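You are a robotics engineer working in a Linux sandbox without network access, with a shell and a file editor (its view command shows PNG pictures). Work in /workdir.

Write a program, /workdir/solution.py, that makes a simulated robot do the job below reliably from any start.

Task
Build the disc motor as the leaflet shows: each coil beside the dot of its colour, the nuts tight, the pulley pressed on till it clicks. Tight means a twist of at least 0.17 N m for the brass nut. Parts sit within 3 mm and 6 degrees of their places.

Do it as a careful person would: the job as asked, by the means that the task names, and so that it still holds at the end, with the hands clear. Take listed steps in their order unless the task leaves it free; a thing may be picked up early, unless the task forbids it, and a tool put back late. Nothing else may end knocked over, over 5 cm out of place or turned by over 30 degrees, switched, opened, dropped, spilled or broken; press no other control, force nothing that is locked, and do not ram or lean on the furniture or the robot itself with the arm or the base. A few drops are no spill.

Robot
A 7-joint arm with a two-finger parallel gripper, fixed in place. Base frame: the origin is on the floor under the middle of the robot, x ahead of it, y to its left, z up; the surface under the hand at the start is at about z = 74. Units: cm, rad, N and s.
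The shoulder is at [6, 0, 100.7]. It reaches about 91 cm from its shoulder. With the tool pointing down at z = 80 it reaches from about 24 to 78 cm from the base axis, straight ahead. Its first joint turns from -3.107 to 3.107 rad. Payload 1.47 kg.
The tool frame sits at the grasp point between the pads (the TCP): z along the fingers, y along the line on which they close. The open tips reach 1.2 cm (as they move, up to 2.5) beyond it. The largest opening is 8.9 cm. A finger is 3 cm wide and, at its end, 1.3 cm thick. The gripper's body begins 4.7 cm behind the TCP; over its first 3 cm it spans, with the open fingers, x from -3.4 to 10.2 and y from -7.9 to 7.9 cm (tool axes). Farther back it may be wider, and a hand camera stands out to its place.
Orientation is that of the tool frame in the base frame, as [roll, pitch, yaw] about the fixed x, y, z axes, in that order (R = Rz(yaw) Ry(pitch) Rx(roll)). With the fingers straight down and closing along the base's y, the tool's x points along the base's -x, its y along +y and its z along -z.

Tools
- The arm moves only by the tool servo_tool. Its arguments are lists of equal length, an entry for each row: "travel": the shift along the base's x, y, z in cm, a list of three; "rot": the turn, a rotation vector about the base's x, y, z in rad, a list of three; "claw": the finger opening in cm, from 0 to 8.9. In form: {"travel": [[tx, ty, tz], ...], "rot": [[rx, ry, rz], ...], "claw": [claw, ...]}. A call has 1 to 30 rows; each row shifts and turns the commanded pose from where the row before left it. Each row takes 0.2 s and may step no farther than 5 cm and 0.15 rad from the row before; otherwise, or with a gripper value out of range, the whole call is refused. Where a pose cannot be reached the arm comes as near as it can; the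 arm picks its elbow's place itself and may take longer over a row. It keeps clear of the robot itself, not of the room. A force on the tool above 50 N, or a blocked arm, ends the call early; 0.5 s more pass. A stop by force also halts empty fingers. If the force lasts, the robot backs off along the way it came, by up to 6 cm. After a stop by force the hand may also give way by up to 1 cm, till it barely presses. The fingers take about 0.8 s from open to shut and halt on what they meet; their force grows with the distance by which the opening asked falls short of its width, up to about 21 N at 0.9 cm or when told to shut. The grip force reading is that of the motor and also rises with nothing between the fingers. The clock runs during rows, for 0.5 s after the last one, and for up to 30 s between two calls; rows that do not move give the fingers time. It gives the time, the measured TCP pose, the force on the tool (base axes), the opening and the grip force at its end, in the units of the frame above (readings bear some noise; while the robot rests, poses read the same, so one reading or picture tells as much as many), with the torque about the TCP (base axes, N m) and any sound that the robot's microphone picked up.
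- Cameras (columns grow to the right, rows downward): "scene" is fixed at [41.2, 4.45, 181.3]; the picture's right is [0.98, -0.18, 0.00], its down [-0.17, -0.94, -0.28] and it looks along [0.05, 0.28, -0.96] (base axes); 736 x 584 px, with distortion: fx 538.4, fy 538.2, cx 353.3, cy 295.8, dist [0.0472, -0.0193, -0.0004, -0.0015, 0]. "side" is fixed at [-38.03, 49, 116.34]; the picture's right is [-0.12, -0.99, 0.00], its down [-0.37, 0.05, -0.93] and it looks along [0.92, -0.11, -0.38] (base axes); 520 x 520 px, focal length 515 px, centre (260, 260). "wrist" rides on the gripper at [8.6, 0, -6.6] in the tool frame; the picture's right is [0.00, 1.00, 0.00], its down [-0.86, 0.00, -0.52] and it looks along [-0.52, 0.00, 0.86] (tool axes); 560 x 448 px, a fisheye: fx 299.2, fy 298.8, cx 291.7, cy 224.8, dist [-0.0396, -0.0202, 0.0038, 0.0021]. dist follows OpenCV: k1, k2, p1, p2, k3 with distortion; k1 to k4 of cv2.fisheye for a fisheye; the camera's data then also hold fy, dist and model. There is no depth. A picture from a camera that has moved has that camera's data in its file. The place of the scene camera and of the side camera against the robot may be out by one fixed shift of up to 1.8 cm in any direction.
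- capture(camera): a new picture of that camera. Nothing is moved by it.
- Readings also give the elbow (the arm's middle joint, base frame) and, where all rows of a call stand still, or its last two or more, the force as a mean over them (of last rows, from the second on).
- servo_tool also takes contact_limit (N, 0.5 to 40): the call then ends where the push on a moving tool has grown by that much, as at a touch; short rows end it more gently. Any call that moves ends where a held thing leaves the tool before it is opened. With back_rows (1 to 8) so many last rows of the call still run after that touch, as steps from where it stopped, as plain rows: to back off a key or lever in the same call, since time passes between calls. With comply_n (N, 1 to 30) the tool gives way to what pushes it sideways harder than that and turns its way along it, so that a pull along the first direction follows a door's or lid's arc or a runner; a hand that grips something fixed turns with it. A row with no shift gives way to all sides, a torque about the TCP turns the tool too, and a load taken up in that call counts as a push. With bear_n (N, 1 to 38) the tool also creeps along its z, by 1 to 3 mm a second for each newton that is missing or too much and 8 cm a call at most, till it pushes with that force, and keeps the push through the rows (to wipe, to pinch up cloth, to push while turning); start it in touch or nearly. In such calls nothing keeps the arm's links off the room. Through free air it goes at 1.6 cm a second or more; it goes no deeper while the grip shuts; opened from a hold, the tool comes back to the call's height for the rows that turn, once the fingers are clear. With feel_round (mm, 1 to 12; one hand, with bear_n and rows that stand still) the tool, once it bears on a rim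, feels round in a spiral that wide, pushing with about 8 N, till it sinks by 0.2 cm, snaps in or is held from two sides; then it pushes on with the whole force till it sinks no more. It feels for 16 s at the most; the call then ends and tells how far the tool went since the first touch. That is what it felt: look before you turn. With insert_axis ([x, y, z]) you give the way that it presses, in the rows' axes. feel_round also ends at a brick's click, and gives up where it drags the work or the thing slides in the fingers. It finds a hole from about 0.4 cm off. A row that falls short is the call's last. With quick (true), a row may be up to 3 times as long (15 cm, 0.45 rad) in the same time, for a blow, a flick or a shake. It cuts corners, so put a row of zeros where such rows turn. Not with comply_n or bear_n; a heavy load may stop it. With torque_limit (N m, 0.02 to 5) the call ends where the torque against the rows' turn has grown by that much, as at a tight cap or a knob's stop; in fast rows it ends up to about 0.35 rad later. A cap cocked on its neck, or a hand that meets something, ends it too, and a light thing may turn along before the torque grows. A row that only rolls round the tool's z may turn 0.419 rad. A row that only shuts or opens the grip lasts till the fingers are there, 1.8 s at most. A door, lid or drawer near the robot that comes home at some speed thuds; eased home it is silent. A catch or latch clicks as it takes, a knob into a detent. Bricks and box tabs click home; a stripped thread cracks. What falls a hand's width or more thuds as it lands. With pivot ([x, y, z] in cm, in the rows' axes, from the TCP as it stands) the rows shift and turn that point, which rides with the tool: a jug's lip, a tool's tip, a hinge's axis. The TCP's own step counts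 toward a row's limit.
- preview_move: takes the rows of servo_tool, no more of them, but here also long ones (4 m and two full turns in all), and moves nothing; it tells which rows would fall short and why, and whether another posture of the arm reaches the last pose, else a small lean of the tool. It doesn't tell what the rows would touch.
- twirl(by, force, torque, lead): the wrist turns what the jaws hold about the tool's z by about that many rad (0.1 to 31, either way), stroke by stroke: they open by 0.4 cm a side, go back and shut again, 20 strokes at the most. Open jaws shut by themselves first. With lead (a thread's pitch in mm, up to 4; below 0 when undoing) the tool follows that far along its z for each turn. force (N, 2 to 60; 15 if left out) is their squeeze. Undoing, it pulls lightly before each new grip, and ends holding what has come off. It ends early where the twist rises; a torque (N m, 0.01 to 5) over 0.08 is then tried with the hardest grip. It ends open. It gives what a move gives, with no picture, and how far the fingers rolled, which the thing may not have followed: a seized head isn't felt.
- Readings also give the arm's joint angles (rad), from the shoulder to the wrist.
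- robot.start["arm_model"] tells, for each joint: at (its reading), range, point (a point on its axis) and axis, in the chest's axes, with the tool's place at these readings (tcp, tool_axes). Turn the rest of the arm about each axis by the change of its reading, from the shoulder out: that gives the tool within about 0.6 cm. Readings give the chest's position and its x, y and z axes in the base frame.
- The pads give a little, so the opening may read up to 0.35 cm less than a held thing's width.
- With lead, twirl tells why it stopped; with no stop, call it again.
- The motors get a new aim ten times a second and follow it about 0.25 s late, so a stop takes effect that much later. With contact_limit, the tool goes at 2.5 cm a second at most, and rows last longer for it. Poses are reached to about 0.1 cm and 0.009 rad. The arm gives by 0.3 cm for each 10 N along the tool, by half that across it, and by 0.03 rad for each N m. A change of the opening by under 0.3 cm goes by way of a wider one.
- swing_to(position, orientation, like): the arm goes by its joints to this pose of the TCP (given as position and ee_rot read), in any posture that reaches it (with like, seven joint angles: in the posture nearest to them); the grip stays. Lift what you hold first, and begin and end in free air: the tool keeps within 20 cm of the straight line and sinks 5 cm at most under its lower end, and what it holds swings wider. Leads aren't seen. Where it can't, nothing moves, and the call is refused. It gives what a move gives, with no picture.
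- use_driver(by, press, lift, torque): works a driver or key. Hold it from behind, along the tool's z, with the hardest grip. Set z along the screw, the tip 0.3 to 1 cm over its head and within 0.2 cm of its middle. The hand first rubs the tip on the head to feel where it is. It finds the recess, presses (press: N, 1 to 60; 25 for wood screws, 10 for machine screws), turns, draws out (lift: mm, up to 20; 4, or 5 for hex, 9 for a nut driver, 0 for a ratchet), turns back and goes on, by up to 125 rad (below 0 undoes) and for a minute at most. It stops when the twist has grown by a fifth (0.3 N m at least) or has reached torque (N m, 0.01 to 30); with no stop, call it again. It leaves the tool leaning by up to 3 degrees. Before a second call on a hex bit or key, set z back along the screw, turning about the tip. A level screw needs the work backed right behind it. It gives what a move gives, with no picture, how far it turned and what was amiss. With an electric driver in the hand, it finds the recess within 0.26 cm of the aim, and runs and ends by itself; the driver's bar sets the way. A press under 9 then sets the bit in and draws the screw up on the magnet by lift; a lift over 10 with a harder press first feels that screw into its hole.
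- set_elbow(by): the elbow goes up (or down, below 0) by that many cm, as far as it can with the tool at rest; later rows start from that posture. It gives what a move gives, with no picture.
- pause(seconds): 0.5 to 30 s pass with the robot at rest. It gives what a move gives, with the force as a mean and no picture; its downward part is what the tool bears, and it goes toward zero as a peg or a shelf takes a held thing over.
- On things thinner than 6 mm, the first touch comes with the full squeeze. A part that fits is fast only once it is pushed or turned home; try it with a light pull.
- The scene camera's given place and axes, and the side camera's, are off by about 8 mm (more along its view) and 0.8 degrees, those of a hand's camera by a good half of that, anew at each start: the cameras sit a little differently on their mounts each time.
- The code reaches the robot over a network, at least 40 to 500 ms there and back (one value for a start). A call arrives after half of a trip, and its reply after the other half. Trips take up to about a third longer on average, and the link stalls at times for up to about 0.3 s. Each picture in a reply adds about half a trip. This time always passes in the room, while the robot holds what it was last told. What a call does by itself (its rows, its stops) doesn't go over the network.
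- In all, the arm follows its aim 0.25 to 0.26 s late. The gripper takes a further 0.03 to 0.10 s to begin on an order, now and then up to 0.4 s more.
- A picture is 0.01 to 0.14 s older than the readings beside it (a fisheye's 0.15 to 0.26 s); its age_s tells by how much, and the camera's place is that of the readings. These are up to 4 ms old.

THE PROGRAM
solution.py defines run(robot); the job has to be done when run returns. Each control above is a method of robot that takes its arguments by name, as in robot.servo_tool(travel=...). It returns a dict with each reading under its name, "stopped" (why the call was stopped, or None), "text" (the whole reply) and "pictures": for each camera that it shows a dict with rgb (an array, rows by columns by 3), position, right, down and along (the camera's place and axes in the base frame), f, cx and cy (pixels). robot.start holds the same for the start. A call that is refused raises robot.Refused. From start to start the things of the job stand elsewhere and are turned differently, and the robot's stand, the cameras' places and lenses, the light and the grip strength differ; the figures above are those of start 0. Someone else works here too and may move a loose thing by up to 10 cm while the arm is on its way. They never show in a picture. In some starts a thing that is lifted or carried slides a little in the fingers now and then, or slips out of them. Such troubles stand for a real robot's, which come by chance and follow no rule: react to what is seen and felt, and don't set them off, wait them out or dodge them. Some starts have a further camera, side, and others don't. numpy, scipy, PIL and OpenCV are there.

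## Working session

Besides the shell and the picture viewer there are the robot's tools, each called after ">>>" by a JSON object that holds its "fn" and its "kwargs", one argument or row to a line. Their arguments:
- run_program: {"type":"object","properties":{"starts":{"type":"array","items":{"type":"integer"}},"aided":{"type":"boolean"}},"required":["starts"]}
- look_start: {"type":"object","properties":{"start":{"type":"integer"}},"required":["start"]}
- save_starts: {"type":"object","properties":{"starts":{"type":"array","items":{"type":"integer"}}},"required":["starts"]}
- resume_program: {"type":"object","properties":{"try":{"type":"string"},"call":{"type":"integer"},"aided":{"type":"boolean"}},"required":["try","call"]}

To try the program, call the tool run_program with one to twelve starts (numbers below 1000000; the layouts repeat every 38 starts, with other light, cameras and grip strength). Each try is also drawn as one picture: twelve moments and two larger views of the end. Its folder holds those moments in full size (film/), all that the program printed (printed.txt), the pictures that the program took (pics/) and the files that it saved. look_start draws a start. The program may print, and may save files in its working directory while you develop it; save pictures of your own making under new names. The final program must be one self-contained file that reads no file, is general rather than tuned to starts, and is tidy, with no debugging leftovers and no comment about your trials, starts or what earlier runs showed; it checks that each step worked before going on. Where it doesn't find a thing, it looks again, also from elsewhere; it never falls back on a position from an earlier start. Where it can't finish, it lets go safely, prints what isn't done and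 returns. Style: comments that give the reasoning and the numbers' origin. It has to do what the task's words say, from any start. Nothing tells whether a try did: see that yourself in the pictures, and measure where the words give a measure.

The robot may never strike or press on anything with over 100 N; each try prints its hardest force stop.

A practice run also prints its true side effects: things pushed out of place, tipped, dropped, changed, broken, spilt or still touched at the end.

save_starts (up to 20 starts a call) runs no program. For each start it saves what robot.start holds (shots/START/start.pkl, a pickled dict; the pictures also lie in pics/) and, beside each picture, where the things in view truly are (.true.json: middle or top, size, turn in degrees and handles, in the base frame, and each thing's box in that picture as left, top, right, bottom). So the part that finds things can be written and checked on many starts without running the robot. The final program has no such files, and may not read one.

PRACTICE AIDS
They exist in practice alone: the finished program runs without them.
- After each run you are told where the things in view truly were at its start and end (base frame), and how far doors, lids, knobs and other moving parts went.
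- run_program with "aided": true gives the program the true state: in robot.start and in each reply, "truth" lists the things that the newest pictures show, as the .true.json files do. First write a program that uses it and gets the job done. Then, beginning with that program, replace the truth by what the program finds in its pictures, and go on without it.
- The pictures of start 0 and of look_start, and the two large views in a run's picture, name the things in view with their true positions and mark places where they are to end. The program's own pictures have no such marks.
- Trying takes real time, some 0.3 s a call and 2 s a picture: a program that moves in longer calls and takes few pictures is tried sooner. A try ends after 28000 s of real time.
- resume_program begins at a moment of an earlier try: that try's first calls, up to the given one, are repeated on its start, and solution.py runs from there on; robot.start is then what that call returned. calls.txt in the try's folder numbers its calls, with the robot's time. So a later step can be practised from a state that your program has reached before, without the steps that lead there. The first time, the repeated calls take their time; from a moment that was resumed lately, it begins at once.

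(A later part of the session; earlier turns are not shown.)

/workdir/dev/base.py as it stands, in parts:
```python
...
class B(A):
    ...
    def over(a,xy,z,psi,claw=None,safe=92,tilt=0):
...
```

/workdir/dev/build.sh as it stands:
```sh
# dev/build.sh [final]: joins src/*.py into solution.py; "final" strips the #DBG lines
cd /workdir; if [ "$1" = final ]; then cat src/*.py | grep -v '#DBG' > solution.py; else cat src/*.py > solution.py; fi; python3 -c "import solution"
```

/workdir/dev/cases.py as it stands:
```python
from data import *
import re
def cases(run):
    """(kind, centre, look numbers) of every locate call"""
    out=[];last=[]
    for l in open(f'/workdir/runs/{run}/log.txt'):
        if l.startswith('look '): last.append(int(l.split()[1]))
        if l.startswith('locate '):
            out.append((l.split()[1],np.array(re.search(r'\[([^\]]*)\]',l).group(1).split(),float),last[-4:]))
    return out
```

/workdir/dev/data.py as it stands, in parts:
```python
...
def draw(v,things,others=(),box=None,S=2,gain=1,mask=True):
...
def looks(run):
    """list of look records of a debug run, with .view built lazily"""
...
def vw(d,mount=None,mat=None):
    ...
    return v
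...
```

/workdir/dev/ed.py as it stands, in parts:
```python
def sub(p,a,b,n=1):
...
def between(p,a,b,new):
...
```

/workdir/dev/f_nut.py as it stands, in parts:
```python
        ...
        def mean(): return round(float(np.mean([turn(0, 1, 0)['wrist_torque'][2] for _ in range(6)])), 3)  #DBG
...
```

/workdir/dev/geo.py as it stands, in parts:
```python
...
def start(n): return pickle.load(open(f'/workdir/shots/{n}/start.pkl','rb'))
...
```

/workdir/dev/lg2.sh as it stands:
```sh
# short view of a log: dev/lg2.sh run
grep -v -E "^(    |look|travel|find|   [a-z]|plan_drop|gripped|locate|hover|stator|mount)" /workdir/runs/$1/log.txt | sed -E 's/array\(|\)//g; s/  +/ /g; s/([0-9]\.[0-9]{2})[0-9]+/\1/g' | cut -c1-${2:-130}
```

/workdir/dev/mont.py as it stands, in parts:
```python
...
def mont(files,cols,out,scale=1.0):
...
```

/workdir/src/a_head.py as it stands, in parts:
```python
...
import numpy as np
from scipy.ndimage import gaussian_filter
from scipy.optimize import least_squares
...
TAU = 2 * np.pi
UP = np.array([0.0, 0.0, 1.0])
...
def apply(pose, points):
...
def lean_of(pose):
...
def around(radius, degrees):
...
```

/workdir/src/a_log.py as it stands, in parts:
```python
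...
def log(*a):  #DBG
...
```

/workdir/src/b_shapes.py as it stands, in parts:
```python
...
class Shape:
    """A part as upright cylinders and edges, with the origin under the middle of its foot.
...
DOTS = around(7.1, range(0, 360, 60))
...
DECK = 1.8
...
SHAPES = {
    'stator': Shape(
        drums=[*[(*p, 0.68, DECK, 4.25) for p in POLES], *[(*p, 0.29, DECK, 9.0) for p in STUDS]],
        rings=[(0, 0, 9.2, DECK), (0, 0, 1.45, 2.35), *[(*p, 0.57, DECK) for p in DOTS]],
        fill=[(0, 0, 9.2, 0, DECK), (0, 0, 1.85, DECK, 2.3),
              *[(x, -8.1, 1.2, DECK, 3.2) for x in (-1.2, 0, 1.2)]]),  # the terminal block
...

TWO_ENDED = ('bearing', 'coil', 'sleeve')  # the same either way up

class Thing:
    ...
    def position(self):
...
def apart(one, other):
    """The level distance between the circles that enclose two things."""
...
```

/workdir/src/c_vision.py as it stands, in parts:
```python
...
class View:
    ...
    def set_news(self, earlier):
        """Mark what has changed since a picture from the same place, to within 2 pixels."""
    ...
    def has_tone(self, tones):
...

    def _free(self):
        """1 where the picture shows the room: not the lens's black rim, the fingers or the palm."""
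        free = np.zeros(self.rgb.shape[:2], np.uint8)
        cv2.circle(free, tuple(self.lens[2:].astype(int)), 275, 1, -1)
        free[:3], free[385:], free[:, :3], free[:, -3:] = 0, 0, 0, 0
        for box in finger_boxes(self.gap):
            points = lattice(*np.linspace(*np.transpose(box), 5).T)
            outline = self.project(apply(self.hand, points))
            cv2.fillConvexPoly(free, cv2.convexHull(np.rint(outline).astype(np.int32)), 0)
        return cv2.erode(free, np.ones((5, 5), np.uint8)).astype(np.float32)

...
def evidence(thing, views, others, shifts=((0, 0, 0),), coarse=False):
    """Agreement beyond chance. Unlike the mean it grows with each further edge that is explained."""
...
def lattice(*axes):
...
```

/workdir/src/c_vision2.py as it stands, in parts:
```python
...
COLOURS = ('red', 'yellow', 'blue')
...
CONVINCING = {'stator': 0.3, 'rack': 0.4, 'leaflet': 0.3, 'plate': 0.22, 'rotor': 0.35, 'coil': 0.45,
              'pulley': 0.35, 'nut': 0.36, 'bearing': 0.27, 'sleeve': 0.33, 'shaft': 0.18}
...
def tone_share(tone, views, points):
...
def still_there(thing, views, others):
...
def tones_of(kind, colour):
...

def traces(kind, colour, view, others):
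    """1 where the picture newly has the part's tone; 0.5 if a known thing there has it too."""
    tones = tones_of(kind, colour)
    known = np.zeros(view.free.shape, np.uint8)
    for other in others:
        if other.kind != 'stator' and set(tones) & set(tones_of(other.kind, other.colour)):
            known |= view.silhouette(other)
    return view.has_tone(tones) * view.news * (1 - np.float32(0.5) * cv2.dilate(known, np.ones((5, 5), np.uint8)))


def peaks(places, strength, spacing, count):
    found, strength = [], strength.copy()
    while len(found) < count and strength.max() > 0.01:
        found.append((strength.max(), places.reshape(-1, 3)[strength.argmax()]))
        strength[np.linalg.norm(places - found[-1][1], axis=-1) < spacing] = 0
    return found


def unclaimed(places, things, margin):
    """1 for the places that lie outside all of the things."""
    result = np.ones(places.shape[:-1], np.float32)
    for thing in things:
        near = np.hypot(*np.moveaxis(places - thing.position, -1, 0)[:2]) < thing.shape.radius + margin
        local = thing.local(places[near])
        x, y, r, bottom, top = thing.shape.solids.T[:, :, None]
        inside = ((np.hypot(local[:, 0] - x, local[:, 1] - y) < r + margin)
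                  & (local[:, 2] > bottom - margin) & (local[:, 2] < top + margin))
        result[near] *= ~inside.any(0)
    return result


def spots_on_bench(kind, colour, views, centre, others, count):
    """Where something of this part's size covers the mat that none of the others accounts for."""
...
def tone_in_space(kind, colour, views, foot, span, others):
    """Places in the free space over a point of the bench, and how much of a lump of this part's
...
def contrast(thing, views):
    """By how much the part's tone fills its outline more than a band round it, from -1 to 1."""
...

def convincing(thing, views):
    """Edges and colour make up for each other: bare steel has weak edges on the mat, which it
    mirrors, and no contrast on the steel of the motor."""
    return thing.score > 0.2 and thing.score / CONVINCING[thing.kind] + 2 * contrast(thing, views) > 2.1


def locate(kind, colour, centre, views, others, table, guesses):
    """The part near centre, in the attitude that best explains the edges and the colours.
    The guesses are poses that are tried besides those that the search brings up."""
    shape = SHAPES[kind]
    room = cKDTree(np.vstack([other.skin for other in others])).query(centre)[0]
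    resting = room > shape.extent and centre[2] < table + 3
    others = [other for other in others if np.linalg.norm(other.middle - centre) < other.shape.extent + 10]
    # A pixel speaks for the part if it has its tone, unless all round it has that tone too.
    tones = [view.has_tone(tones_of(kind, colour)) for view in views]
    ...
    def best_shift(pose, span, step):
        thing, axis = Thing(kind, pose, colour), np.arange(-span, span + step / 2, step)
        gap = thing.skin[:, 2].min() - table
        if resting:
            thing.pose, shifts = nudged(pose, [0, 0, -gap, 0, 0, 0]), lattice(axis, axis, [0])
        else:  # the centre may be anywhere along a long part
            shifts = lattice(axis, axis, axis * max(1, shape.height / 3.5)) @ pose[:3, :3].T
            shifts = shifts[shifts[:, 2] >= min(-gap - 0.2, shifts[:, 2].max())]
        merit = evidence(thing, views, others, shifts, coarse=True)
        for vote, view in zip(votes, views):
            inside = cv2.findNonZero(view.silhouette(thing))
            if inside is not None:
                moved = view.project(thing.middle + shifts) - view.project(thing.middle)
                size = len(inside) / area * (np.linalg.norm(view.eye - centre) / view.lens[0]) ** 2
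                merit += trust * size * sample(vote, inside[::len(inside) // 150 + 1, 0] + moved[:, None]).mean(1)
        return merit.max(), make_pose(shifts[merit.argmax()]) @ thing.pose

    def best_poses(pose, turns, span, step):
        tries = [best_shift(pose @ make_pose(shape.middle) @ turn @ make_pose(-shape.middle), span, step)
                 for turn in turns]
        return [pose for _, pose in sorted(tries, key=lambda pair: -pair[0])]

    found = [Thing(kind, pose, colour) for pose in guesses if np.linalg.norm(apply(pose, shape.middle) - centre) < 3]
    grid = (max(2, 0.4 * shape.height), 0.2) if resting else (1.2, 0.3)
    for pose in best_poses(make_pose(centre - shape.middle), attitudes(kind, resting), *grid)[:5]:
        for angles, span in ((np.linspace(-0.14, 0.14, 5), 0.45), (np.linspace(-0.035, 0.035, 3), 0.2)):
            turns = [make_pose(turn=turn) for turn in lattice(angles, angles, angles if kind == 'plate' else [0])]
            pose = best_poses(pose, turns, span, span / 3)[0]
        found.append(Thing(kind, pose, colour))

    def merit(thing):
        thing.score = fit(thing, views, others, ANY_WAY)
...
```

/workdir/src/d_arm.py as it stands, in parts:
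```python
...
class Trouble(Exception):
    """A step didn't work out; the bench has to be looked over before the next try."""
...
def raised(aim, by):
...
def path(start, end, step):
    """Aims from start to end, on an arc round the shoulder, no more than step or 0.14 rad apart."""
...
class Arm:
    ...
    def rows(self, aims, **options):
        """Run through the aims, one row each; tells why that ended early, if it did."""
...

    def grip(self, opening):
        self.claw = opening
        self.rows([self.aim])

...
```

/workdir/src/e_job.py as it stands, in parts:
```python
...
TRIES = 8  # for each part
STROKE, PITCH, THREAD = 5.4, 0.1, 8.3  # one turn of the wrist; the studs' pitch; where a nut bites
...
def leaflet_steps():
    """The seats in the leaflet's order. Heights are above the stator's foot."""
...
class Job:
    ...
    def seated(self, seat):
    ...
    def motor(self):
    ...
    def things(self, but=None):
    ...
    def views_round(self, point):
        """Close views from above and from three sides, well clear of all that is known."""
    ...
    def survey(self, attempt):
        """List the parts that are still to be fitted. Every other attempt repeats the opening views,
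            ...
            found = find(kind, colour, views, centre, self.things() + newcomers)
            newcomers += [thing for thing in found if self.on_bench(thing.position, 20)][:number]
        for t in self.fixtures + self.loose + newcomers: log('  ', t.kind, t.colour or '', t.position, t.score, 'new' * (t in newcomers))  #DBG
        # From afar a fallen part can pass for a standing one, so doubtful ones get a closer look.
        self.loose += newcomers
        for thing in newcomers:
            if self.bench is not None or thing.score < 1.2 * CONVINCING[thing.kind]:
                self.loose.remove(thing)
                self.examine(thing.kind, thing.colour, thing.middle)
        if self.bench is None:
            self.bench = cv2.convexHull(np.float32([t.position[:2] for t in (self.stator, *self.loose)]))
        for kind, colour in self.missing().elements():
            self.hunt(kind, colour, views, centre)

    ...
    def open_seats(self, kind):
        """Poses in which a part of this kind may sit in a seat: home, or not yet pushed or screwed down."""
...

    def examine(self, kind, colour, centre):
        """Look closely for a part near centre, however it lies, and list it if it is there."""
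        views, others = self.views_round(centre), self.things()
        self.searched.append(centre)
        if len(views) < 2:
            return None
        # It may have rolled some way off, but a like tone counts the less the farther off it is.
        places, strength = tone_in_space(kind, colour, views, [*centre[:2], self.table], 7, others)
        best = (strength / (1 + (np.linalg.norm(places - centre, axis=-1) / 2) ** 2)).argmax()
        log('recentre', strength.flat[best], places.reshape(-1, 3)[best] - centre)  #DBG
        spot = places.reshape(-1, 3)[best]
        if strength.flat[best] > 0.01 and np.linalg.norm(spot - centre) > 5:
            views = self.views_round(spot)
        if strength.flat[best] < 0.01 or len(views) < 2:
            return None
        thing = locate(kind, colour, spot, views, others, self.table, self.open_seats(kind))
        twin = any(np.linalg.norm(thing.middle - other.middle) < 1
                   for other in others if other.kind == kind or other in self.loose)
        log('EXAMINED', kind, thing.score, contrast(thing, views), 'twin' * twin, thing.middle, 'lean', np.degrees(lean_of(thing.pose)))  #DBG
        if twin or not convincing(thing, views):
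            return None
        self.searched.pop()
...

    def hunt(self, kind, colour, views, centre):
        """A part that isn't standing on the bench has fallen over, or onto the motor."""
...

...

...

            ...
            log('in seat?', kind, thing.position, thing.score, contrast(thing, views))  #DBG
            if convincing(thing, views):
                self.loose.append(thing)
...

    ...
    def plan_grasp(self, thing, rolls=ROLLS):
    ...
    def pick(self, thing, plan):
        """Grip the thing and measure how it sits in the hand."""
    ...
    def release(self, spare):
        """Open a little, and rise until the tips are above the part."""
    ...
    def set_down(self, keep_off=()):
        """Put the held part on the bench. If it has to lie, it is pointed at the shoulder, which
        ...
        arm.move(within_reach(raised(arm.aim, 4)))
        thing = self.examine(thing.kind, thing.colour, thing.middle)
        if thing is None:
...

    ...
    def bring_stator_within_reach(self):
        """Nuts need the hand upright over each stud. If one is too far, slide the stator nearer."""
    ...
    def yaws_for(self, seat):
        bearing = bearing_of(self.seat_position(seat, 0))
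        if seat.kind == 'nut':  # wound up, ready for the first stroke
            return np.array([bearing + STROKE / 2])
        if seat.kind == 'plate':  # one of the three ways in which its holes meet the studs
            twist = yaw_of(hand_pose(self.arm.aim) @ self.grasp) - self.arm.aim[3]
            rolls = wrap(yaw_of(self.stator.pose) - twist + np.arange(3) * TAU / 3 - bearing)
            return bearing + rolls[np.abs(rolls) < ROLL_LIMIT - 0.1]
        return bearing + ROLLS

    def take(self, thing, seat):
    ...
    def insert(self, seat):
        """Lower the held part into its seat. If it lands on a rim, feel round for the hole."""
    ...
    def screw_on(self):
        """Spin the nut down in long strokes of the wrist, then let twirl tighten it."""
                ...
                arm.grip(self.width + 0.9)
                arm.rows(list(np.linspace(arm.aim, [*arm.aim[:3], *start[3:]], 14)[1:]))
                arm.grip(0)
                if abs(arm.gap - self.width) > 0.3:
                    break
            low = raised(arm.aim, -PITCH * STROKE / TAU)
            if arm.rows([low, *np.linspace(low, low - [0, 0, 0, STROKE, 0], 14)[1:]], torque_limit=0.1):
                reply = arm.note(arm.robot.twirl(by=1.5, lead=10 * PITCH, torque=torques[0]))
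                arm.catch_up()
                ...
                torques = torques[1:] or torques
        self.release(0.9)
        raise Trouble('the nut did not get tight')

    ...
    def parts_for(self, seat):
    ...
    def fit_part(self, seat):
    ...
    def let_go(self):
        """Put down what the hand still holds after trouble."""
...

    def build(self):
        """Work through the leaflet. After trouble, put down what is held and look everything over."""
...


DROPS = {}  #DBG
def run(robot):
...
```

View /workdir/v/a.png

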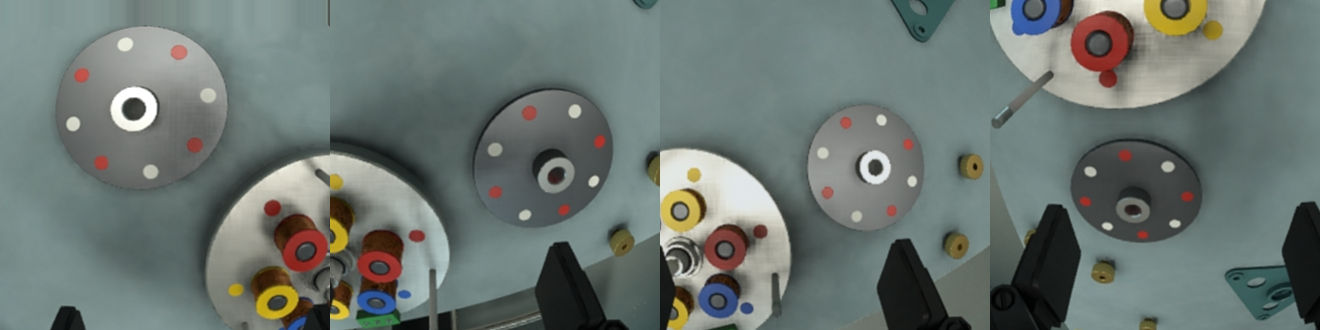

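```bash
cd /workdir; cat dev/ed.py | head -20; python3 - <<'E'
import sys; sys.path.insert(0,'dev')
from ed import *
sub(S,"""TWO_ENDED = (""","""# All of the stator that shows edges: what stands on its deck, the dots and the rim.
SHAPES['relief'] = Shape(
    rings=[(0, 0, 9.2, DECK)],
    fill=[*[solid for solid in SHAPES['stator'].solids if solid[2] < 9],
          *[(*p, 0.57, DECK, DECK) for p in DOTS], *[(*p, 0.15, 0, DECK) for p in around(9.2, range(0, 360, 2))]])

TWO_ENDED = (""")
between(V,"def traces(","def peaks(",'''def traces(kind, colour, view, others):
    """From 0 to 1, how much each pixel newly speaks for the part. Its tone counts half where a
    known thing has it too. Steel on the motor's steel shows only by edges that nothing explains."""
    tones = tones_of(kind, colour)
    alike = [other for other in others if set(tones) & set(tones_of(other.kind, other.colour))]
    if 'grey' not in tones:
        return view.has_tone(tones) * view.news * (1 - view.cover(alike) / 2)
    known = view.cover([Thing('relief', other.pose) if other.kind == 'stator' else other for other in others])
    density = 3 * cv2.GaussianBlur(view.sharp * view.free * (1 - known), (0, 0), 4)
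    return np.clip(density, view.has_tone(tones) * (1 - view.cover(others)), 1) * view.news


''')
sub(C,"""    def _free(self):""",'''    def cover(self, things):
        """1 where one of the things is, give or take 2 pixels."""
        mask = np.max([np.zeros(self.free.shape, np.uint8), *map(self.silhouette, things)], 0)
        return cv2.dilate(mask, np.ones((5, 5), np.uint8)).astype(np.float32)

    @property
    def sharp(self):
        """Edges of over 5 % brightness a pixel; shadows and the steel's brushing stay below that."""
        light = np.log(self.rgb.mean(2) + 30)
        return np.hypot(*(cv2.Scharr(light, -1, *d) / 32 for d in ((1, 0), (0, 1)))) > 0.05

    def _free(self):''')
between(V,"def convincing(","def locate(",'''def convincing(thing, views, others):
    """Edges and colour make up for each other: bare steel has weak edges on the mat, which it
    mirrors, and no contrast on the steel of the motor. There, many clear edges have to do."""
    return (thing.score > 0.2 and thing.score / CONVINCING[thing.kind] + 2 * contrast(thing, views) > 2.1
            or thing.score > 1.5 * CONVINCING[thing.kind] and evidence(thing, views, others)[0] > 30 * len(views))


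''')
sub(V,"axis * max(1, shape.height / 3.5))","axis * max(1, shape.height / 2.5))")
sub(V,"""    found = [Thing(kind, pose, colour) for pose in guesses if np.linalg.norm(apply(pose, shape.middle) - centre) < 3]
""","""    found = [Thing(kind, pose, colour) for pose in guesses if np.linalg.norm(apply(pose, shape.middle) - centre) < 5]
""")
sub(J,"def examine(self, kind, colour, centre):","def examine(self, kind, colour, centre, guesses=()):")
sub(J,"""        # It may have rolled some way off, but a like tone counts the less the farther off it is.
        places, strength = tone_in_space(kind, colour, views, [*centre[:2], self.table], 7, others)""","""        # It may have rolled or been moved some way off, but traces count the less the farther off they are.
        places, strength = tone_in_space(kind, colour, views, [*centre[:2], self.table], 11, others)""")
sub(J,"self.table, self.open_seats(kind))","self.table, [*guesses, *self.open_seats(kind)])")
sub(J,"if twin or not convincing(thing, views):","if twin or not convincing(thing, views, others):")
sub(J,"            if convincing(thing, views):","            if convincing(thing, views, self.things()):")
sub(J,"""                self.examine(thing.kind, thing.colour, thing.middle)
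        if self.bench""","""                self.examine(thing.kind, thing.colour, thing.middle, [thing.pose])
        if self.bench""")
sub(J,"thing = self.examine(thing.kind, thing.colour, thing.middle)","thing = self.examine(thing.kind, thing.colour, thing.middle, [thing.pose])")
sub(J,"""                arm.rows(list(np.linspace(arm.aim, [*arm.aim[:3], *start[3:]], 14)[1:]))
""","""                arm.roll_to(start[3])
""")
sub(J,"""            low = raised(arm.aim, -PITCH * STROKE / TAU)
            if arm.rows([low, *np.linspace(low, low - [0, 0, 0, STROKE, 0], 14)[1:]], torque_limit=0.1):
""","""            if arm.roll_to(start[3] - STROKE, PITCH * STROKE / TAU, torque_limit=0.1):
""")
sub(A,"""    def grip(self, opening):""",'''    def roll_to(self, yaw, sink=0.0, **options):
        """Sink, then turn upright about the tool's own axis; such rows may turn by 0.419 rad."""
        first = np.array([*self.aim[:2], self.aim[2] - sink, self.aim[3], 0])
        return self.rows(list(np.linspace(first, [*first[:3], yaw, 0], int(abs(yaw - first[3]) / 0.417) + 2)), **options)

    def grip(self, opening):''')
E
cat > dev/t25.py <<'E'
"""first hunt of each survey: where do the fan views point?"""
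from data import *
import re
for run in sys.argv[1:]:
    D=looks(run);first=[vw(D[n],mount=D[20]['mount'],mat=D[20]['mat']) for n in range(1,12)];lines=open(f'/workdir/runs/{run}/log.txt').read().split('\n');ls=[];fan=None;done=0
    for i,l in enumerate(lines):
        if l.startswith('TROUBLE') and 'was found' not in l: ls=[];fan=True
        if l.startswith('look '): ls.append(int(l.split()[1]))
        if l.startswith('HUNT') and fan:
            fan=False;kind,col=l.split()[1:3]
            if kind not in('bearing','shaft','rotor'): continue
            V=[vw(D[n]) for n in ls[:11]];th=vw(D[ls[11]]).things
            for v,e in product(V,first):
                if np.linalg.norm(v.eye-e.eye)<.5: v.set_news(e)
            ok=next((x for x in lines[i:] if x.startswith('PICK')),'')
            print(run,kind,'motor',[(round(float(s),2),p.round(1)) for s,p in peaks(*tone_in_space(kind,None,V,th[0].position,13,th),2,3)],
              'bench',[(round(float(s),2),p.round(1)) for s,p in spots_on_bench(kind,None,V,np.array([40,20,th[0].position[2]]),th,2)],ok[:50])
E
python3 dev/t25.py 021_start27 021_start17 021_start3 021_start7 021_start15 021_start6 021_start10 | sed -E 's/array\(|\)//g; s/  */ /g'
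```

```text
def sub(p,a,b,n=1):
    s=open(p).read();assert s.count(a)>=1,(p,a[:60]);open(p,'w').write(s.replace(a,b) if n==0 else s.replace(a,b,n))
def between(p,a,b,new):
    s=open(p).read();i=s.index(a);j=s.index(b,i);open(p,'w').write(s[:i]+new+s[j:])
H='/workdir/src/a_head.py';S='/workdir/src/b_shapes.py';C='/workdir/src/c_vision.py';V='/workdir/src/c_vision2.py';A='/workdir/src/d_arm.py';J='/workdir/src/e_job.py'Traceback (most recent call last):
  File "/workdir/dev/t25.py", line 12, in <module>
    V=[vw(D[n]) for n in ls[:11]];th=vw(D[ls[11]]).things
                                          ~~^^^^
IndexError: list index out of range
```

```bash
cd /workdir; sed -i 's/th=vw(D\[ls\[11\]\]).things/th=vw(D[ls[-1]+1]).things/' dev/t25.py; python3 dev/t25.py 021_start27 021_start17 021_start3 021_start7 021_start15 021_start6 021_start10 | sed -E 's/array\(|\)//g; s/  */ /g'
```

```text
021_start27 bearing motor [(0.29, [55.3, 29.1, 77.2], (0.12, [56.5, 30.3, 76. ], (0.12, [55.3, 28.7, 79.2]] bench [(0.04, [22.8, -9.2, 74.6], (0.01, [25.2, 3.6, 74.6]] PICK bearing None [44.31 46.15 74.01]
021_start27 bearing motor [(0.31, [55.6, 29.3, 77.2], (0.14, [55.2, 28.9, 79.2], (0.09, [57.2, 29.3, 76. ]] bench [(0.05, [38.4, 35.6, 74.6]] PICK coil yellow [36.32 34.69 74.01]
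021_start27 bearing motor [(0.33, [55.5, 29.2, 77.2], (0.15, [55.1, 28.8, 79.2], (0.1, [57.1, 29.2, 76. ]] bench [(0.03, [52. , 85.6, 74.6], (0.03, [38.8, 34.8, 74.6]] PICK coil yellow [36.36 34.67 74.01]
021_start27 bearing motor [(0.3, [55.1, 29.3, 77.2], (0.14, [55.1, 28.9, 79.2], (0.13, [56.7, 29.7, 76. ]] bench [(0.04, [50.4, 80.4, 74.6], (0.02, [41.6, 32.8, 74.6]] PICK coil yellow [39.43 33.93 74.01]
021_start27 bearing motor [(0.24, [55.6, 28.6, 77.6], (0.12, [56.8, 29. , 76. ], (0.08, [55.2, 28.2, 79.6]] bench [(0.04, [42.4, 40. , 74.6], (0.04, [ 23.2, -10.8, 74.6]] PICK coil yellow [40.25 39.16 74.01]
021_start27 bearing motor [(0.21, [55.6, 28.6, 77.6], (0.1, [56.8, 29. , 76. ], (0.07, [55.6, 28.2, 79.6]] bench [(0.04, [41.6, 41.2, 74.6], (0.01, [42.8, 38.4, 74.6]] PICK coil yellow [40.29 39.14 74.01]
021_start27 bearing motor [(0.16, [55.4, 28.8, 77.2], (0.08, [55.4, 28.4, 79.2], (0.07, [57. , 28.4, 76. ]] bench [(0.06, [ 23.2, -10.8, 74.6], (0.04, [42.4, 40.4, 74.6]] PICK coil yellow [40.29 39.15 74.01]
021_start27 bearing motor [(0.17, [55.4, 28.8, 77.2], (0.07, [55.4, 28.4, 79.2], (0.05, [52.2, 27.6, 85.6]] bench [(0.03, [44.4, 40.4, 74.6], (0.02, [40.8, 43.2, 74.6]] PICK coil yellow [41.75 40.75 74.01]
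021_start17 shaft motor [(0.1, [46.5, 34.2, 74.4], (0.09, [46.1, 34.2, 76.4], (0.06, [44.5, 34.2, 74.4]] bench [(0.04, [46.4, 34.4, 74.9]] 
021_start3 bearing motor [] bench [(0.04, [23.6, 9.2, 74.6], (0.04, [ 20.4, -14.8, 74.6]] PICK coil red [37.89 19.38 73.96]
021_start15 bearing motor [(0.1, [57.2, 14.3, 76.8], (0.08, [54.4, 23.5, 76.8], (0.06, [55.2, 19.1, 76.8]] bench [(0.07, [69.2, 26.4, 74.6], (0.06, [ 14.8, -45.2, 74.6]] PICK nut None [76.39 -8.39 74.01]
021_start6 rotor motor [(0.5, [63.8, 25.4, 74.4], (0.46, [63.4, 24.2, 76. ], (0.44, [63.8, 23. , 74.4]] bench [(0.57, [62.4, 24.4, 75.1], (0.05, [ 88.4, -36.4, 75.1]] PICK rotor None [64.51 16.14 73.98]
021_start6 rotor motor [(0.03, [58.2, 23.4, 78. ], (0.03, [57. , 21.8, 78.4], (0.03, [59.4, 25. , 78. ]] bench [(0.13, [ 13.6, -42. , 75.1], (0.04, [ 82.4, -32.8, 75.1]] PICK rotor None [54.4 25.8 78.27]
```

```bash
cd /workdir; grep -h '^in seat' runs/021_start{15,3,7,8,10,26}/log.txt | cut -c1-80 | head -12; python3 dev/t7.py 021_start17 021_start27 021_start6 021_start3 021_start7 021_start15 021_start10 2>&1 | cut -c1-120
```

```text
in seat? bearing [60.66 20.54 81.42] 0.74 0.558764
Still running in the background as job /tmp/bash_jobs.1000/8e060c879e71 (pid 2346).
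```

```bash
cd /workdir; grep -h '^VERIFY shaft' runs/0{17,21}_*/log.txt | awk '{printf "%s ",$3}'; python3 - <<'E'
import sys; sys.path.insert(0,'dev')
from ed import *
between(J,"    def build(self):","DROPS = {}",'''    def check_shaft(self):
        """Only its bearing holds the shaft up, so a falling rotor can knock both out of their seats."""
        bearing, shaft = (next(seat for seat in self.seats if seat.kind == kind) for kind in ('bearing', 'shaft'))
        others = [thing for thing in self.things() if thing.kind != 'shaft']
        if not still_there(self.seated(shaft), self.views_round(self.stator.position + 4 * UP), others):
            bearing.done = shaft.done = False
            for rotor in [thing for thing in self.loose if thing.kind == 'rotor' and apart(thing, self.stator) < -3]:
                self.pick(rotor, self.plan_grasp(rotor))
                self.set_down()
            raise Trouble('the shaft has been knocked over')

    def build(self):
        """Work through the leaflet. After trouble, put down what is held and look everything over."""
        surveyed, attempts, troubles = False, 0, Counter()
        while (seat := next((seat for seat in self.seats if not seat.done), None)) and troubles[seat] < TRIES:
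            if self.seats.index(seat) > DROPS.get('last', 99): return  #DBG
            try:
                if not surveyed:
                    self.let_go()
                    attempts += 1
                    self.survey(attempts - 1)
                    if seat.kind == 'rotor':
                        self.check_shaft()
                    self.parts_for(seat)
                    surveyed, attempts = True, 0
                if not any(seat.done for seat in self.seats):
                    self.bring_stator_within_reach()
                self.fit_part(seat)
            except (Trouble, self.arm.robot.Refused) as trouble:
                print(f'{seat.name}: {str(trouble)[:70]}')
                log('TROUBLE', trouble, 'at', self.arm.reply['clock'])  #DBG
                troubles[seat] += 1
                troubles[seat] -= 'TEST' in str(trouble)  #DBG
                if surveyed:
                    self.last_seen, surveyed = self.arm.hand[:3, 3], False


''')
E
sleep 240; cat /tmp/bash_jobs.1000/8e060c879e71/stdout
```

```text
0.53 0.49 0.53 0.5 0.41 0.53 0.5 0.46 0.48 0.49 0.52 in seat? bearing [60.66 20.54 81.42] 0.74 0.558764
27 0 bearing OK 17s str=0.57 s=0.52 c=0.00  [-0.5 -0.1 -0.8] 0
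27 2 bearing OK 22s str=0.67 s=0.57 c=-0.00  [ 3.6  2.3 -2. ] 1
27 6 bearing OK 20s str=0.60 s=0.53 c=-0.00  [ 4.2 -0.9 -2.8] 0
27 7 bearing OK 21s str=0.67 s=0.54 c=0.01  [ 5.   8.7 -1.3] 0
27 10 bearing OK 18s str=0.56 s=0.53 c=0.00  [ 7.4  4.3 -1.3] 1
27 11 bearing OK 15s str=0.68 s=0.53 c=0.00  [ 8.6  0.3 -1.2] 1
27 12 coil OK 4s str=0.57 s=0.69 c=0.91  [-0.2 -0.2  0. ] 0
27 17 bearing OK 17s str=0.60 s=0.50 c=-0.00  [ 1.6  2.8 -5.7] 2
27 21 bearing OK 16s str=0.67 s=0.54 c=0.00  [ 2.4 -2.8 -0.8] 0
27 22 bearing OK 19s str=0.58 s=0.51 c=-0.00  [ 2.9 -0.8 -4. ] 0
27 28 bearing OK 17s str=0.55 s=0.53 c=0.00  [-0.7 -0.1 -1.2] 0
27 29 coil OK 4s str=0.57 s=0.72 c=0.91  [-0.2  0.2  0. ] 0
27 32 bearing OK 16s str=0.58 s=0.52 c=0.00  [ 1.4  0.7 -1.2] 0
t6 3 rotor OK 1s str=0.60 s=0.61 c=0.82  [ 2.5 -0.7  0.7] 0
t3 1 coil OK 13s str=0.31 s=0.72 c=0.78  [ 0.2 -0.7 -1. ] 0
t7 0 bearing OK 5s str=0.82 s=0.73 c=0.78  [-0.2  0.2  0.2] 0
t7 1 rotor OK 1s str=0.69 s=0.61 c=0.79  [-0.2 -0.2 -0.1] 0
t7 2 sleeve OK 12s str=0.10 s=0.62 c=0.70  [ 0. -0.  0.] 0
15 2 nut OK 19s str=0.53 s=0.48 c=0.83  [-0.2 -0.3 -0.2] 172
15 3 nut OK 4s str=0.50 s=0.38 c=0.83  [0.2 0.1 0. ] 88
15 4 nut OK 3s str=0.29 s=0.63 c=0.71  [-0.1 -0.1 -0.2] 0
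15 5 pulley OK 25s str=0.69 s=0.60 c=0.96  [ 0.5 -0.  -0.6] 18
10 0 rotor OK 1s str=0.67 s=0.63 c=0.82  [-0.2 -0.2 -0.1] 0
10 1 nut OK 22s str=0.18 s=0.67 c=0.68  [-0.1 -0.2 -0.5] 1
10 2 nut OK 4s str=0.44 s=0.36 c=0.84  [-0.2  0.   0.5] 89
10 3 nut OK 4s str=0.45 s=0.37 c=0.83  [ 0.  -0.1  0. ] 89
10 4 nut OK 4s str=0.28 s=0.71 c=0.71  [-0.1  0.1 -0.2] 0
10 5 pulley OK 27s str=0.53 s=0.67 c=0.95  [ 0.   0.  -1.8] 3
```

```bash
cd /workdir; cat > dev/t26.py <<'E'
"""dev/t26.py run case...: examine again, verbose"""
from cases import *
import data
run=sys.argv[1];L=looks(run);C=cases(run);ims=[]
for i in map(int,sys.argv[2:]):
    kind,c,ls=C[i];V=[vw(L[n]) for n in ls];th=V[0].things;col=None
    if kind=='coil': col=max(COLOURS,key=lambda k:tone_share(k,V,c+lattice(*[np.linspace(-1.5,1.5,7)]*3)).mean())
    job=Job.__new__(Job);job.views_round=lambda c:V;job.things=lambda:th;job.stator=th[0];job.searched=[];job.seats=leaflet_steps();[setattr(s,'done',True) for s in job.seats[:[t.kind in('rack','leaflet') for t in th].index(True)-1]];job.loose=[t for t in th[1:] if t.kind not in ('rack','leaflet')]
    print(i,kind,c,ls);t=job.examine(kind,col,c)
    for v in V:
        im=draw(v,[t] if t else [],S=1,mask=False);tr=traces(kind,col,v,th);im[...,2]=np.maximum(im[...,2]*(1-.5*tr),255*tr);ims.append(im[30:330,110:450])
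mont(ims,4,'/workdir/v/a.png')
E
python3 dev/t26.py 021_start17 0 1| cut -c1-220; cp v/a.png v/b.png; python3 dev/t26.py 021_start6 0 4 | cut -c1-220; python3 dev/mont.py v/a.png 1 1 v/b.png v/a.png
```

```text
0 shaft [46.92 30.61 77.97] [59, 60, 61, 62]
recentre 0.061802756 [-0.2  2.2 -0.8]
locate shaft [46.72 32.81 77.17]  [(0.07, -63, 0.36, 91), (0.06, -77, 0.17, 84), (0.07, -63, 0.36, 91), (0.07, -62, 0.34, 69)] [44.094 28.017 75.893] [-0.823 -0.567 -0.026]
EXAMINED shaft 0.07 0.36017483  [44.093 28.009 75.893] lean 91.48
1 shaft [46.86 29.9  77.17] [67, 68, 69, 70]
recentre 0.058161113 [-0.6  3.  -0.8]
locate shaft [46.26 32.9  76.37]  [(0.06, -16, 0.09, 82), (0.05, -72, 0.13, 83), (0.05, -69, 0.27, 95), (0.02, -92, 0.21, 99)] [49.678 28.953 75.08 ] [-0.917  0.374  0.139]
EXAMINED shaft 0.08 0.09151675  [49.642 28.887 75.08 ] lean 82.03
0 rotor [61.23 23.73 75.18] [63, 64, 65, 66]
recentre 0.18128738 [ 0.6   -1.4    0.001]
locate rotor [61.83  22.33  75.181]  [(0.06, -124, -0.01, 55), (0.0, -133, -0.01, 3), (0.01, -166, 0.06, 17), (0.01, -160, 0.05, 24)] [61.671 21.205 78.115] [-0.788  0.229  0.572]
EXAMINED rotor 0.06 -0.011697918  [61.688 21.234 78.115] lean 55.1
4 rotor [56.8  25.23 78.78] [96, 97, 98, 99]
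recentre 0.030476484 [ 0.6   -0.2   -0.399]
locate rotor [57.4   25.03  78.381]  [(0.24, 38, 0.26, 20), (0.24, 38, 0.26, 20), (0.19, -6, 0.29, 31), (0.1, -82, 0.35, 32)] [54.818 25.835 79.19 ] [-0.34  -0.067  0.938]
EXAMINED rotor 0.25 0.260249  [54.81  25.832 79.19 ] lean 20.29
```

View /workdir/v/a.png

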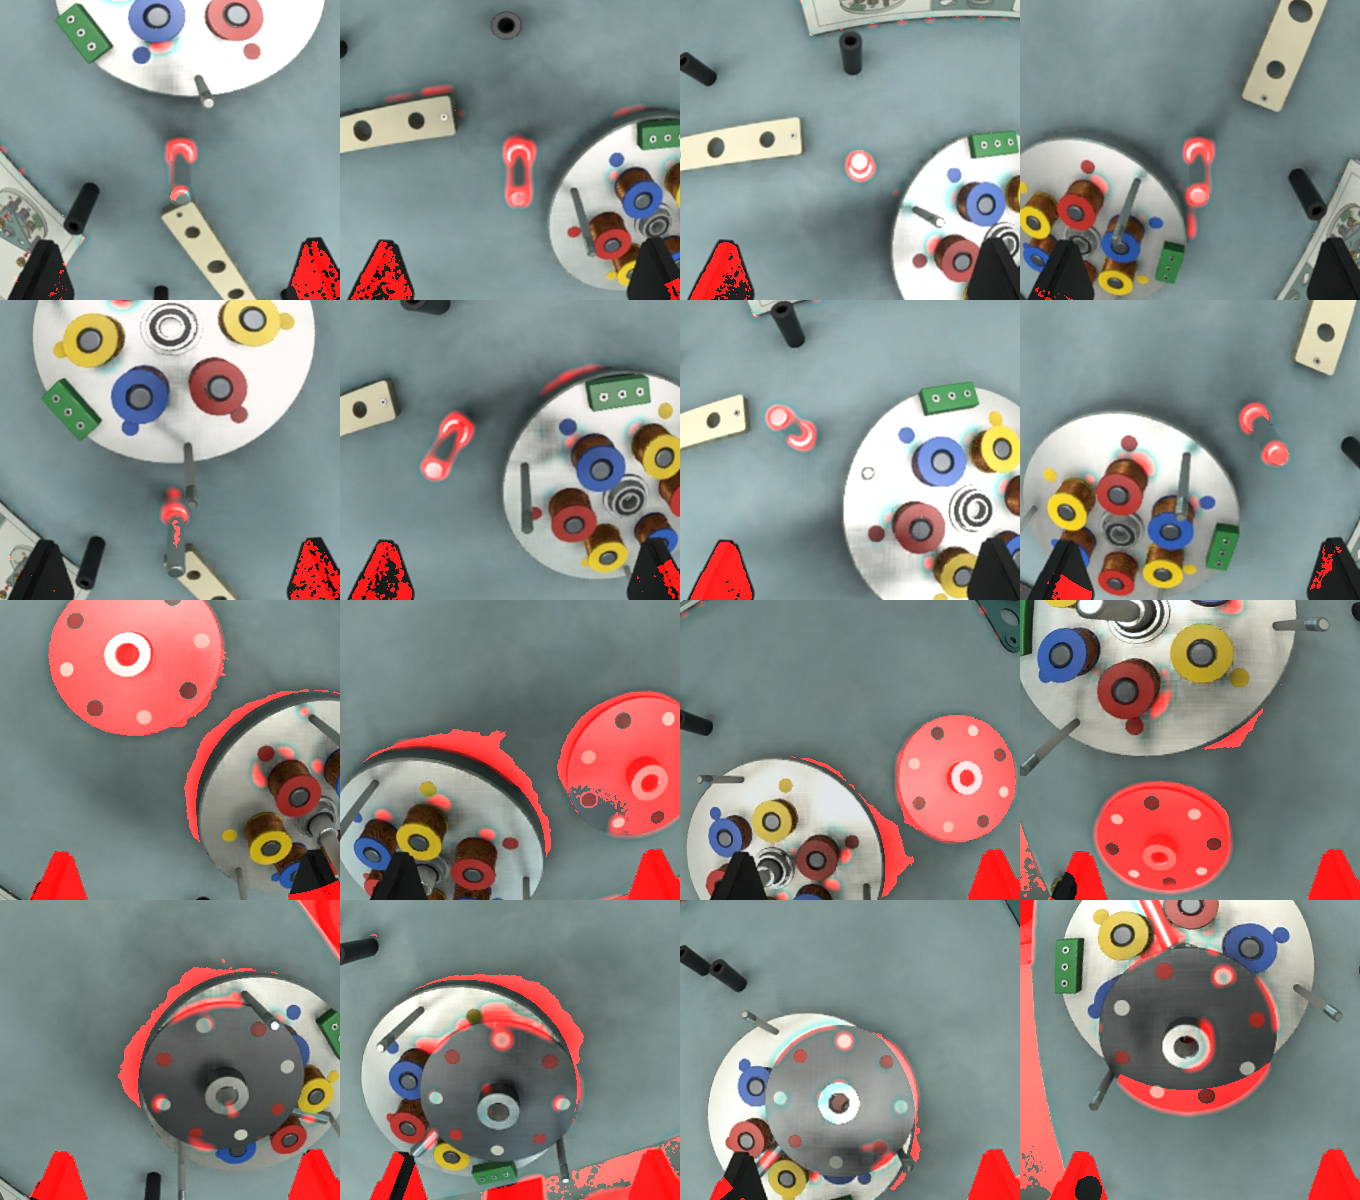

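```bash
cd /workdir; python3 - <<'E'
import sys; sys.path.insert(0,'dev')
from ed import *
sub(H,"import gaussian_filter","import gaussian_filter, maximum_filter")
between(V,"def peaks(","def unclaimed(",'''def peaks(places, strength, spacing, count):
    """The strongest local maxima as (strength, place), no closer together than spacing."""
    found, strength = [], strength * (strength == maximum_filter(strength, 3))
    while len(found) < count and strength.max() > 0.01:
        found.append((strength.max(), places.reshape(-1, 3)[strength.argmax()]))
        strength[np.linalg.norm(places - found[-1][1], axis=-1) < spacing] = 0
    return found


''')
between(J,"        places, strength = tone_in_space(kind, colour, views, [*centre[:2]","        thing = locate(",'''        spots = peaks(*tone_in_space(kind, colour, views, [*centre[:2], self.table], 11, others), 2, 12)
        strength, spot = max([(0.005, centre), *spots],
                             key=lambda pair: pair[0] / (1 + (np.linalg.norm(pair[1] - centre) / 3) ** 2))
        log('recentre', strength, spot - centre)  #DBG
        if np.linalg.norm(spot - centre) > 5:
            views = self.views_round(spot)
        if not (spots or guesses) or len(views) < 2:
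            return None
''')
sub(V,"""        else:  # the centre may be anywhere along a long part
            shifts = lattice(axis, axis, axis * max(1, shape.height / 2.5)) @ pose[:3, :3].T
""","""        else:  # the centre may be anywhere along a long part
            along = np.linspace(-1, 1, 9) * min(span, 1.2) * max(1, shape.height / 2.5)
            shifts = lattice(axis, axis, along) @ pose[:3, :3].T
""")
sub(V,"if resting else (1.2, 0.3)","if resting else (3 if kind == 'rotor' else 1.2, 0.3)")
E
(python3 dev/t26.py 021_start17 0 1 2 4 5| cut -c1-200 | grep -v '^locate' > /tmp/o1 &  python3 dev/t26.py 021_start6 0 2 4 | cut -c1-200 | grep -v '^locate' > /tmp/o2; wait; cat /tmp/o1 /tmp/o2)
```

```text
0 shaft [46.92 30.61 77.97] [59, 60, 61, 62]
recentre 0.12176398 [-0.6  3.8 -3.6]
EXAMINED shaft 0.49 0.46554014  [46.31  34.395 78.02 ] lean 0.0
1 shaft [46.86 29.9  77.17] [67, 68, 69, 70]
recentre 0.091664314 [-0.6  4.6 -2.8]
EXAMINED shaft 0.42 0.3556609  [46.277 34.388 78.02 ] lean 0.0
2 shaft [46.7  30.78 80.37] [71, 72, 73, 74]
recentre 0.13758901 [-0.6  3.8 -6. ]
EXAMINED shaft 0.47 0.49306047  [46.312 34.41  78.02 ] lean 0.0
4 shaft [42.7  23.18 77.97] [83, 84, 85, 86]
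recentre 0.08656468 [ 3.4 10.6 -1.2]
EXAMINED shaft 0.04 0.17238641  [47.226 30.984 76.155] lean 89.84
5 shaft [46.91 30.61 77.97] [98, 99, 100, 101]
recentre 0.11566777 [-0.6  3.8 -3.6]
EXAMINED shaft 0.49 0.4613652  [46.309 34.404 78.02 ] lean 0.0
0 rotor [61.23 23.73 75.18] [63, 64, 65, 66]
recentre 0.696206 [ 3.    -7.8   -0.799]
EXAMINED rotor 0.66 0.7732361  [64.512 16.12  75.056] lean 0.0
2 rotor [60.4  24.82 75.98] [71, 72, 73, 74]
recentre 0.7213739 [ 3.8   -9.8   -1.599]
EXAMINED rotor 0.64 0.7904072  [64.513 16.126 75.056] lean 0.0
4 rotor [56.8  25.23 78.78] [96, 97, 98, 99]
recentre 0.4716442 [-11.    -11.      2.001]
EXAMINED rotor 0.1 0.26127356  [45.647 11.195 81.756] lean 16.39
```

```bash
cd /workdir; python3 - <<'E'
import sys; sys.path.insert(0,'dev')
from ed import *
between(J,"    def examine(","    def hunt(",'''    def examine(self, kind, colour, centre, guesses=()):
        """Look closely for a part near centre, however it lies, and list it if it is there."""
        def off(spot):
            return np.linalg.norm(spot - centre)

        views, others = self.views_round(centre), self.things()
        # It may have rolled or been moved some way off, but traces count the less the farther off they are.
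        spots = peaks(*tone_in_space(kind, colour, views, [*centre[:2], self.table], 11, others), 2, 12) if views else []
        spots = sorted((pair for pair in spots if off(pair[1]) < 10.5), key=lambda pair: (9 + off(pair[1]) ** 2) / pair[0])
        log('recentre', [(round(float(s), 2), (p - centre).round(1)) for s, p in spots[:2]])  #DBG
        spots = [spot for _, spot in spots[:1]]
        if any(off(spot) > 2 for spot in spots) or len(guesses) > len(spots):
            spots.append(centre)
        for spot in spots:
            close = self.views_round(spot) if off(spot) > 5 else views
            if len(close) > 1:
                thing = locate(kind, colour, spot, close, others, self.table, [*guesses, *self.open_seats(kind)])
                twin = any(np.linalg.norm(thing.middle - other.middle) < 1
                           for other in others if other.kind == kind or other in self.loose)
                log('EXAMINED', kind, thing.score, contrast(thing, close), 'twin' * twin, thing.middle, 'lean', np.degrees(lean_of(thing.pose)))  #DBG
                if not twin and convincing(thing, close, others):
                    self.loose.append(thing)
                    return thing
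        self.searched.append(centre)
        return None

''')
E
python3 dev/t26.py 021_start6 4 | cut -c1-200; for s in 15 10 7 8 26 3; do echo "== $s"; grep '^TROUBLE\|^SET DOWN\|^EXAMINED\|^felt\|^pressed' runs/021_start$s/log.txt | sed -E 's/([0-9]\.[0-9]{2})[0-9]+/\1/g; s/  */ /g; s/EXAMINED/EX/' | cut -c1-70 | paste -sd'|' | cut -c1-1300; done
```

```text
4 rotor [56.8  25.23 78.78] [96, 97, 98, 99]
recentre [(0.06, array([ 3. , -1.4, -4.4]))]
locate rotor [59.8   23.83  74.381]  [(0.12, -28, 0.28, 1), (0.12, -28, 0.28, 1), (0.07, -94, 0.28, 24), (0.07, -89, 0.29, 15)] [56.518 27.168 75.226] [ 0.018 -0.01   1.   ]
EXAMINED rotor 0.12 0.27754897  [56.561 27.163 75.056] lean 0.0
locate rotor [56.8  25.23 78.78]  [(0.65, 368, 0.41, 2), (0.65, 368, 0.41, 2), (0.65, 366, 0.41, 2), (0.65, 368, 0.41, 2)] [54.374 25.774 79.354] [ 0.034 -0.01   0.999]
EXAMINED rotor 0.65 0.4054401  [54.375 25.774 79.354] lean 2.02
== 15
felt -0.49|SET DOWN plate [61.96 -2.13 74.01] (0, 0.20)|TROUBLE TEST DROP at 602.4|EX bearing 0.29 0.19 [52.79 23.29 76.66] lean 75.06|EX bearing 0.31 0.23 [57.02 13.02 76.51] lean 72.81|pressed 0.0|TROUBLE TEST DROP at 829.0|EX nut 0.48 0.82 [56.46 25.44 82.6 ] lean 172.64|SET DOWN nut [41.71 28.99 74.01] (1.57, -0.55)|EX nut 0.38 0.83 [42.05 29.29 75.26] lean 88.89|SET DOWN nut [40.16 27.73 74.01] (0, -0.55)|EX nut 0.63 0.71 [40.22 27.86 75. ] lean 0.0|SET DOWN nut [69.55 -7.54 74.01] (0, 0.34)|SET DOWN nut [69.55 -7.54 74.01] (0, 0.19)|TROUBLE TEST DROP at 1475.9|EX pulley 0.6 0.96 [59.5 23.7 82.63] lean 18.79|SET DOWN pulley [43.92 26.05 74.01] (0, 2.52e-06)
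== 10
TROUBLE the rotor slipped out of the fingers at 338.6|EX rotor 0.64 0.81 [59.43 10.44 75.07] lean 0.0|felt -0.02|pressed 0.04|TROUBLE row 1 steps farther than a row can; nothing moved at 734.3|SET DOWN nut [65.4 23.81 73.99] (0, -0.00)|EX nut 0.67 0.67 [55.29 35.25 82.67] lean 1.32|SET DOWN nut [69.36 9.01 73.99] (0, 0.35)|TROUBLE TEST DROP at 911.6|EX nut 0.36 0.83 [71.17 7.78 75.25] lean 89.9|SET DOWN nut [69.67 6.47 73.99] (0, 1.11)|TROUBLE TEST DROP at 1009.2|EX nut 0.38 0.82 [67.01 6.05 75.24] lean 88.95|SET DOWN nut [61.71 5.66 73.99] (0, -0.55)|EX nut 0.71 0.70 [61.37 5.57 74.99] lean 0.0|felt -0.35|TROUBLE TEST DROP at 1418.7|EX pulley 0.67 0.95 [49.75 29.38 83.77] lean 3.31|pressed -0.01
== 7
TROUBLE the bearing slipped out of the fingers at 117.6|EX bearing 0.73 0.77 [60.49 25.56 74.58] lean 0.0|TROUBLE the rotor slipped out of the fingers at 464.9|EX rotor 0.61 0.78 [52.39 0.13 75.06] lean 0.0|TROUBLE TEST DROP at 598.4|EX sleeve 0.62 0.70 [50.14 24.68 78.41] lean 0.22
== 8
TROUBLE the coil slipped out of the fingers at 173.1|EX coil 0.68 0.91 [36.64 39.89 75.17] lean 0.0|TROUBLE TEST DROP at 305.3|EX coil 0.38 0.83 [37.35 21.73 77.28] lean 89.61|SET DOWN coil [26.83 41.01 73.95] (0, 1.05)|TROUBLE TEST DROP at 425.9|EX coil 0.5 0.85 [27.61 36.89 75.57] lean 89.88|SET DOWN coil [24.34 39.99 73.95] (0, -0.57)|EX coil 0.69 0.86 [25.16 40.48 75.17] lean 0.0|TROUBLE TEST DROP at 626.1|EX coil 0.71 0.77 [36.31 19.59 76.92] lean 0.18
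== 26
TROUBLE TEST DROP at 175.4|EX coil 0.38 0.86 [42.29 29.48 78.53] lean 89.28|SET DOWN coil [27.48 38.4 73.97] (0, -0.57)|EX coil 0.72 0.91 [27.64 38.83 75.18] lean 0.0|TROUBLE TEST DROP at 448.1|EX coil 0.7 0.94 [22.51 35.96 75.18] lean 0.0|TROUBLE TEST DROP at 540.3|EX coil 0.64 0.86 [37.56 27.73 78.78] lean 18.76|SET DOWN coil [25.53 34.91 73.97] (0, -0.08)|felt -0.24
== 3
TROUBLE TEST DROP at 126.6|EX bearing 0.6 0.00 [49.93 10.57 76.39] lean 0.37|TROUBLE TEST DROP at 272.9|EX coil 0.71 0.78 [53.04 7.41 76.92] lean 0.05
```

```bash
cd /workdir; python3 - <<'E'
import sys; sys.path.insert(0,'dev')
from ed import *
sub(J,"""        if seat.kind == 'nut':
            self.screw_on()
        if self.held:
            self.release(1.3 if seat.kind == 'nut' else 0.7)
""","""        if seat.kind == 'nut':
            try:
                self.screw_on()
            finally:  # whatever happens, the nut stays on its thread
                self.release(1.3)
        elif self.held:
            self.release(0.7)
""")
sub(J,"""        self.release(0.9)
        raise Trouble('the nut did not get tight')""","""        raise Trouble('the nut did not get tight')""")
sub(J,"                troubles[seat] -= 'TEST' in str(trouble)  #DBG\n","                troubles[seat] += ('was found' in str(trouble)) * 2 * bool(DROPS) - ('TEST' in str(trouble))  #DBG\n")
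E
python3 dev/mktest.py "{17:{7:[0.6,1,0.8],'last':7},27:{7:[0.9,0.7,0.5],'last':7},1:{7:[0.75,0.4],'last':7},2:{7:[0.85],8:[0.8],'last':8},4:{7:[0.95],9:[0.8,0.5],'last':9},5:{0:[0.85,0.7],8:[0.7],'last':8},9:{10:[0.9],11:[0.6],12:[0.8],'last':12},11:{12:[0.9],13:[0.85,0.7],'last':14},12:{8:[0.85],9:[0.85],'last':9},18:{0:[0.9],4:[0.9],7:[0.5],'last':7}}"; bash dev/build.sh
```

```text
(no output)
```

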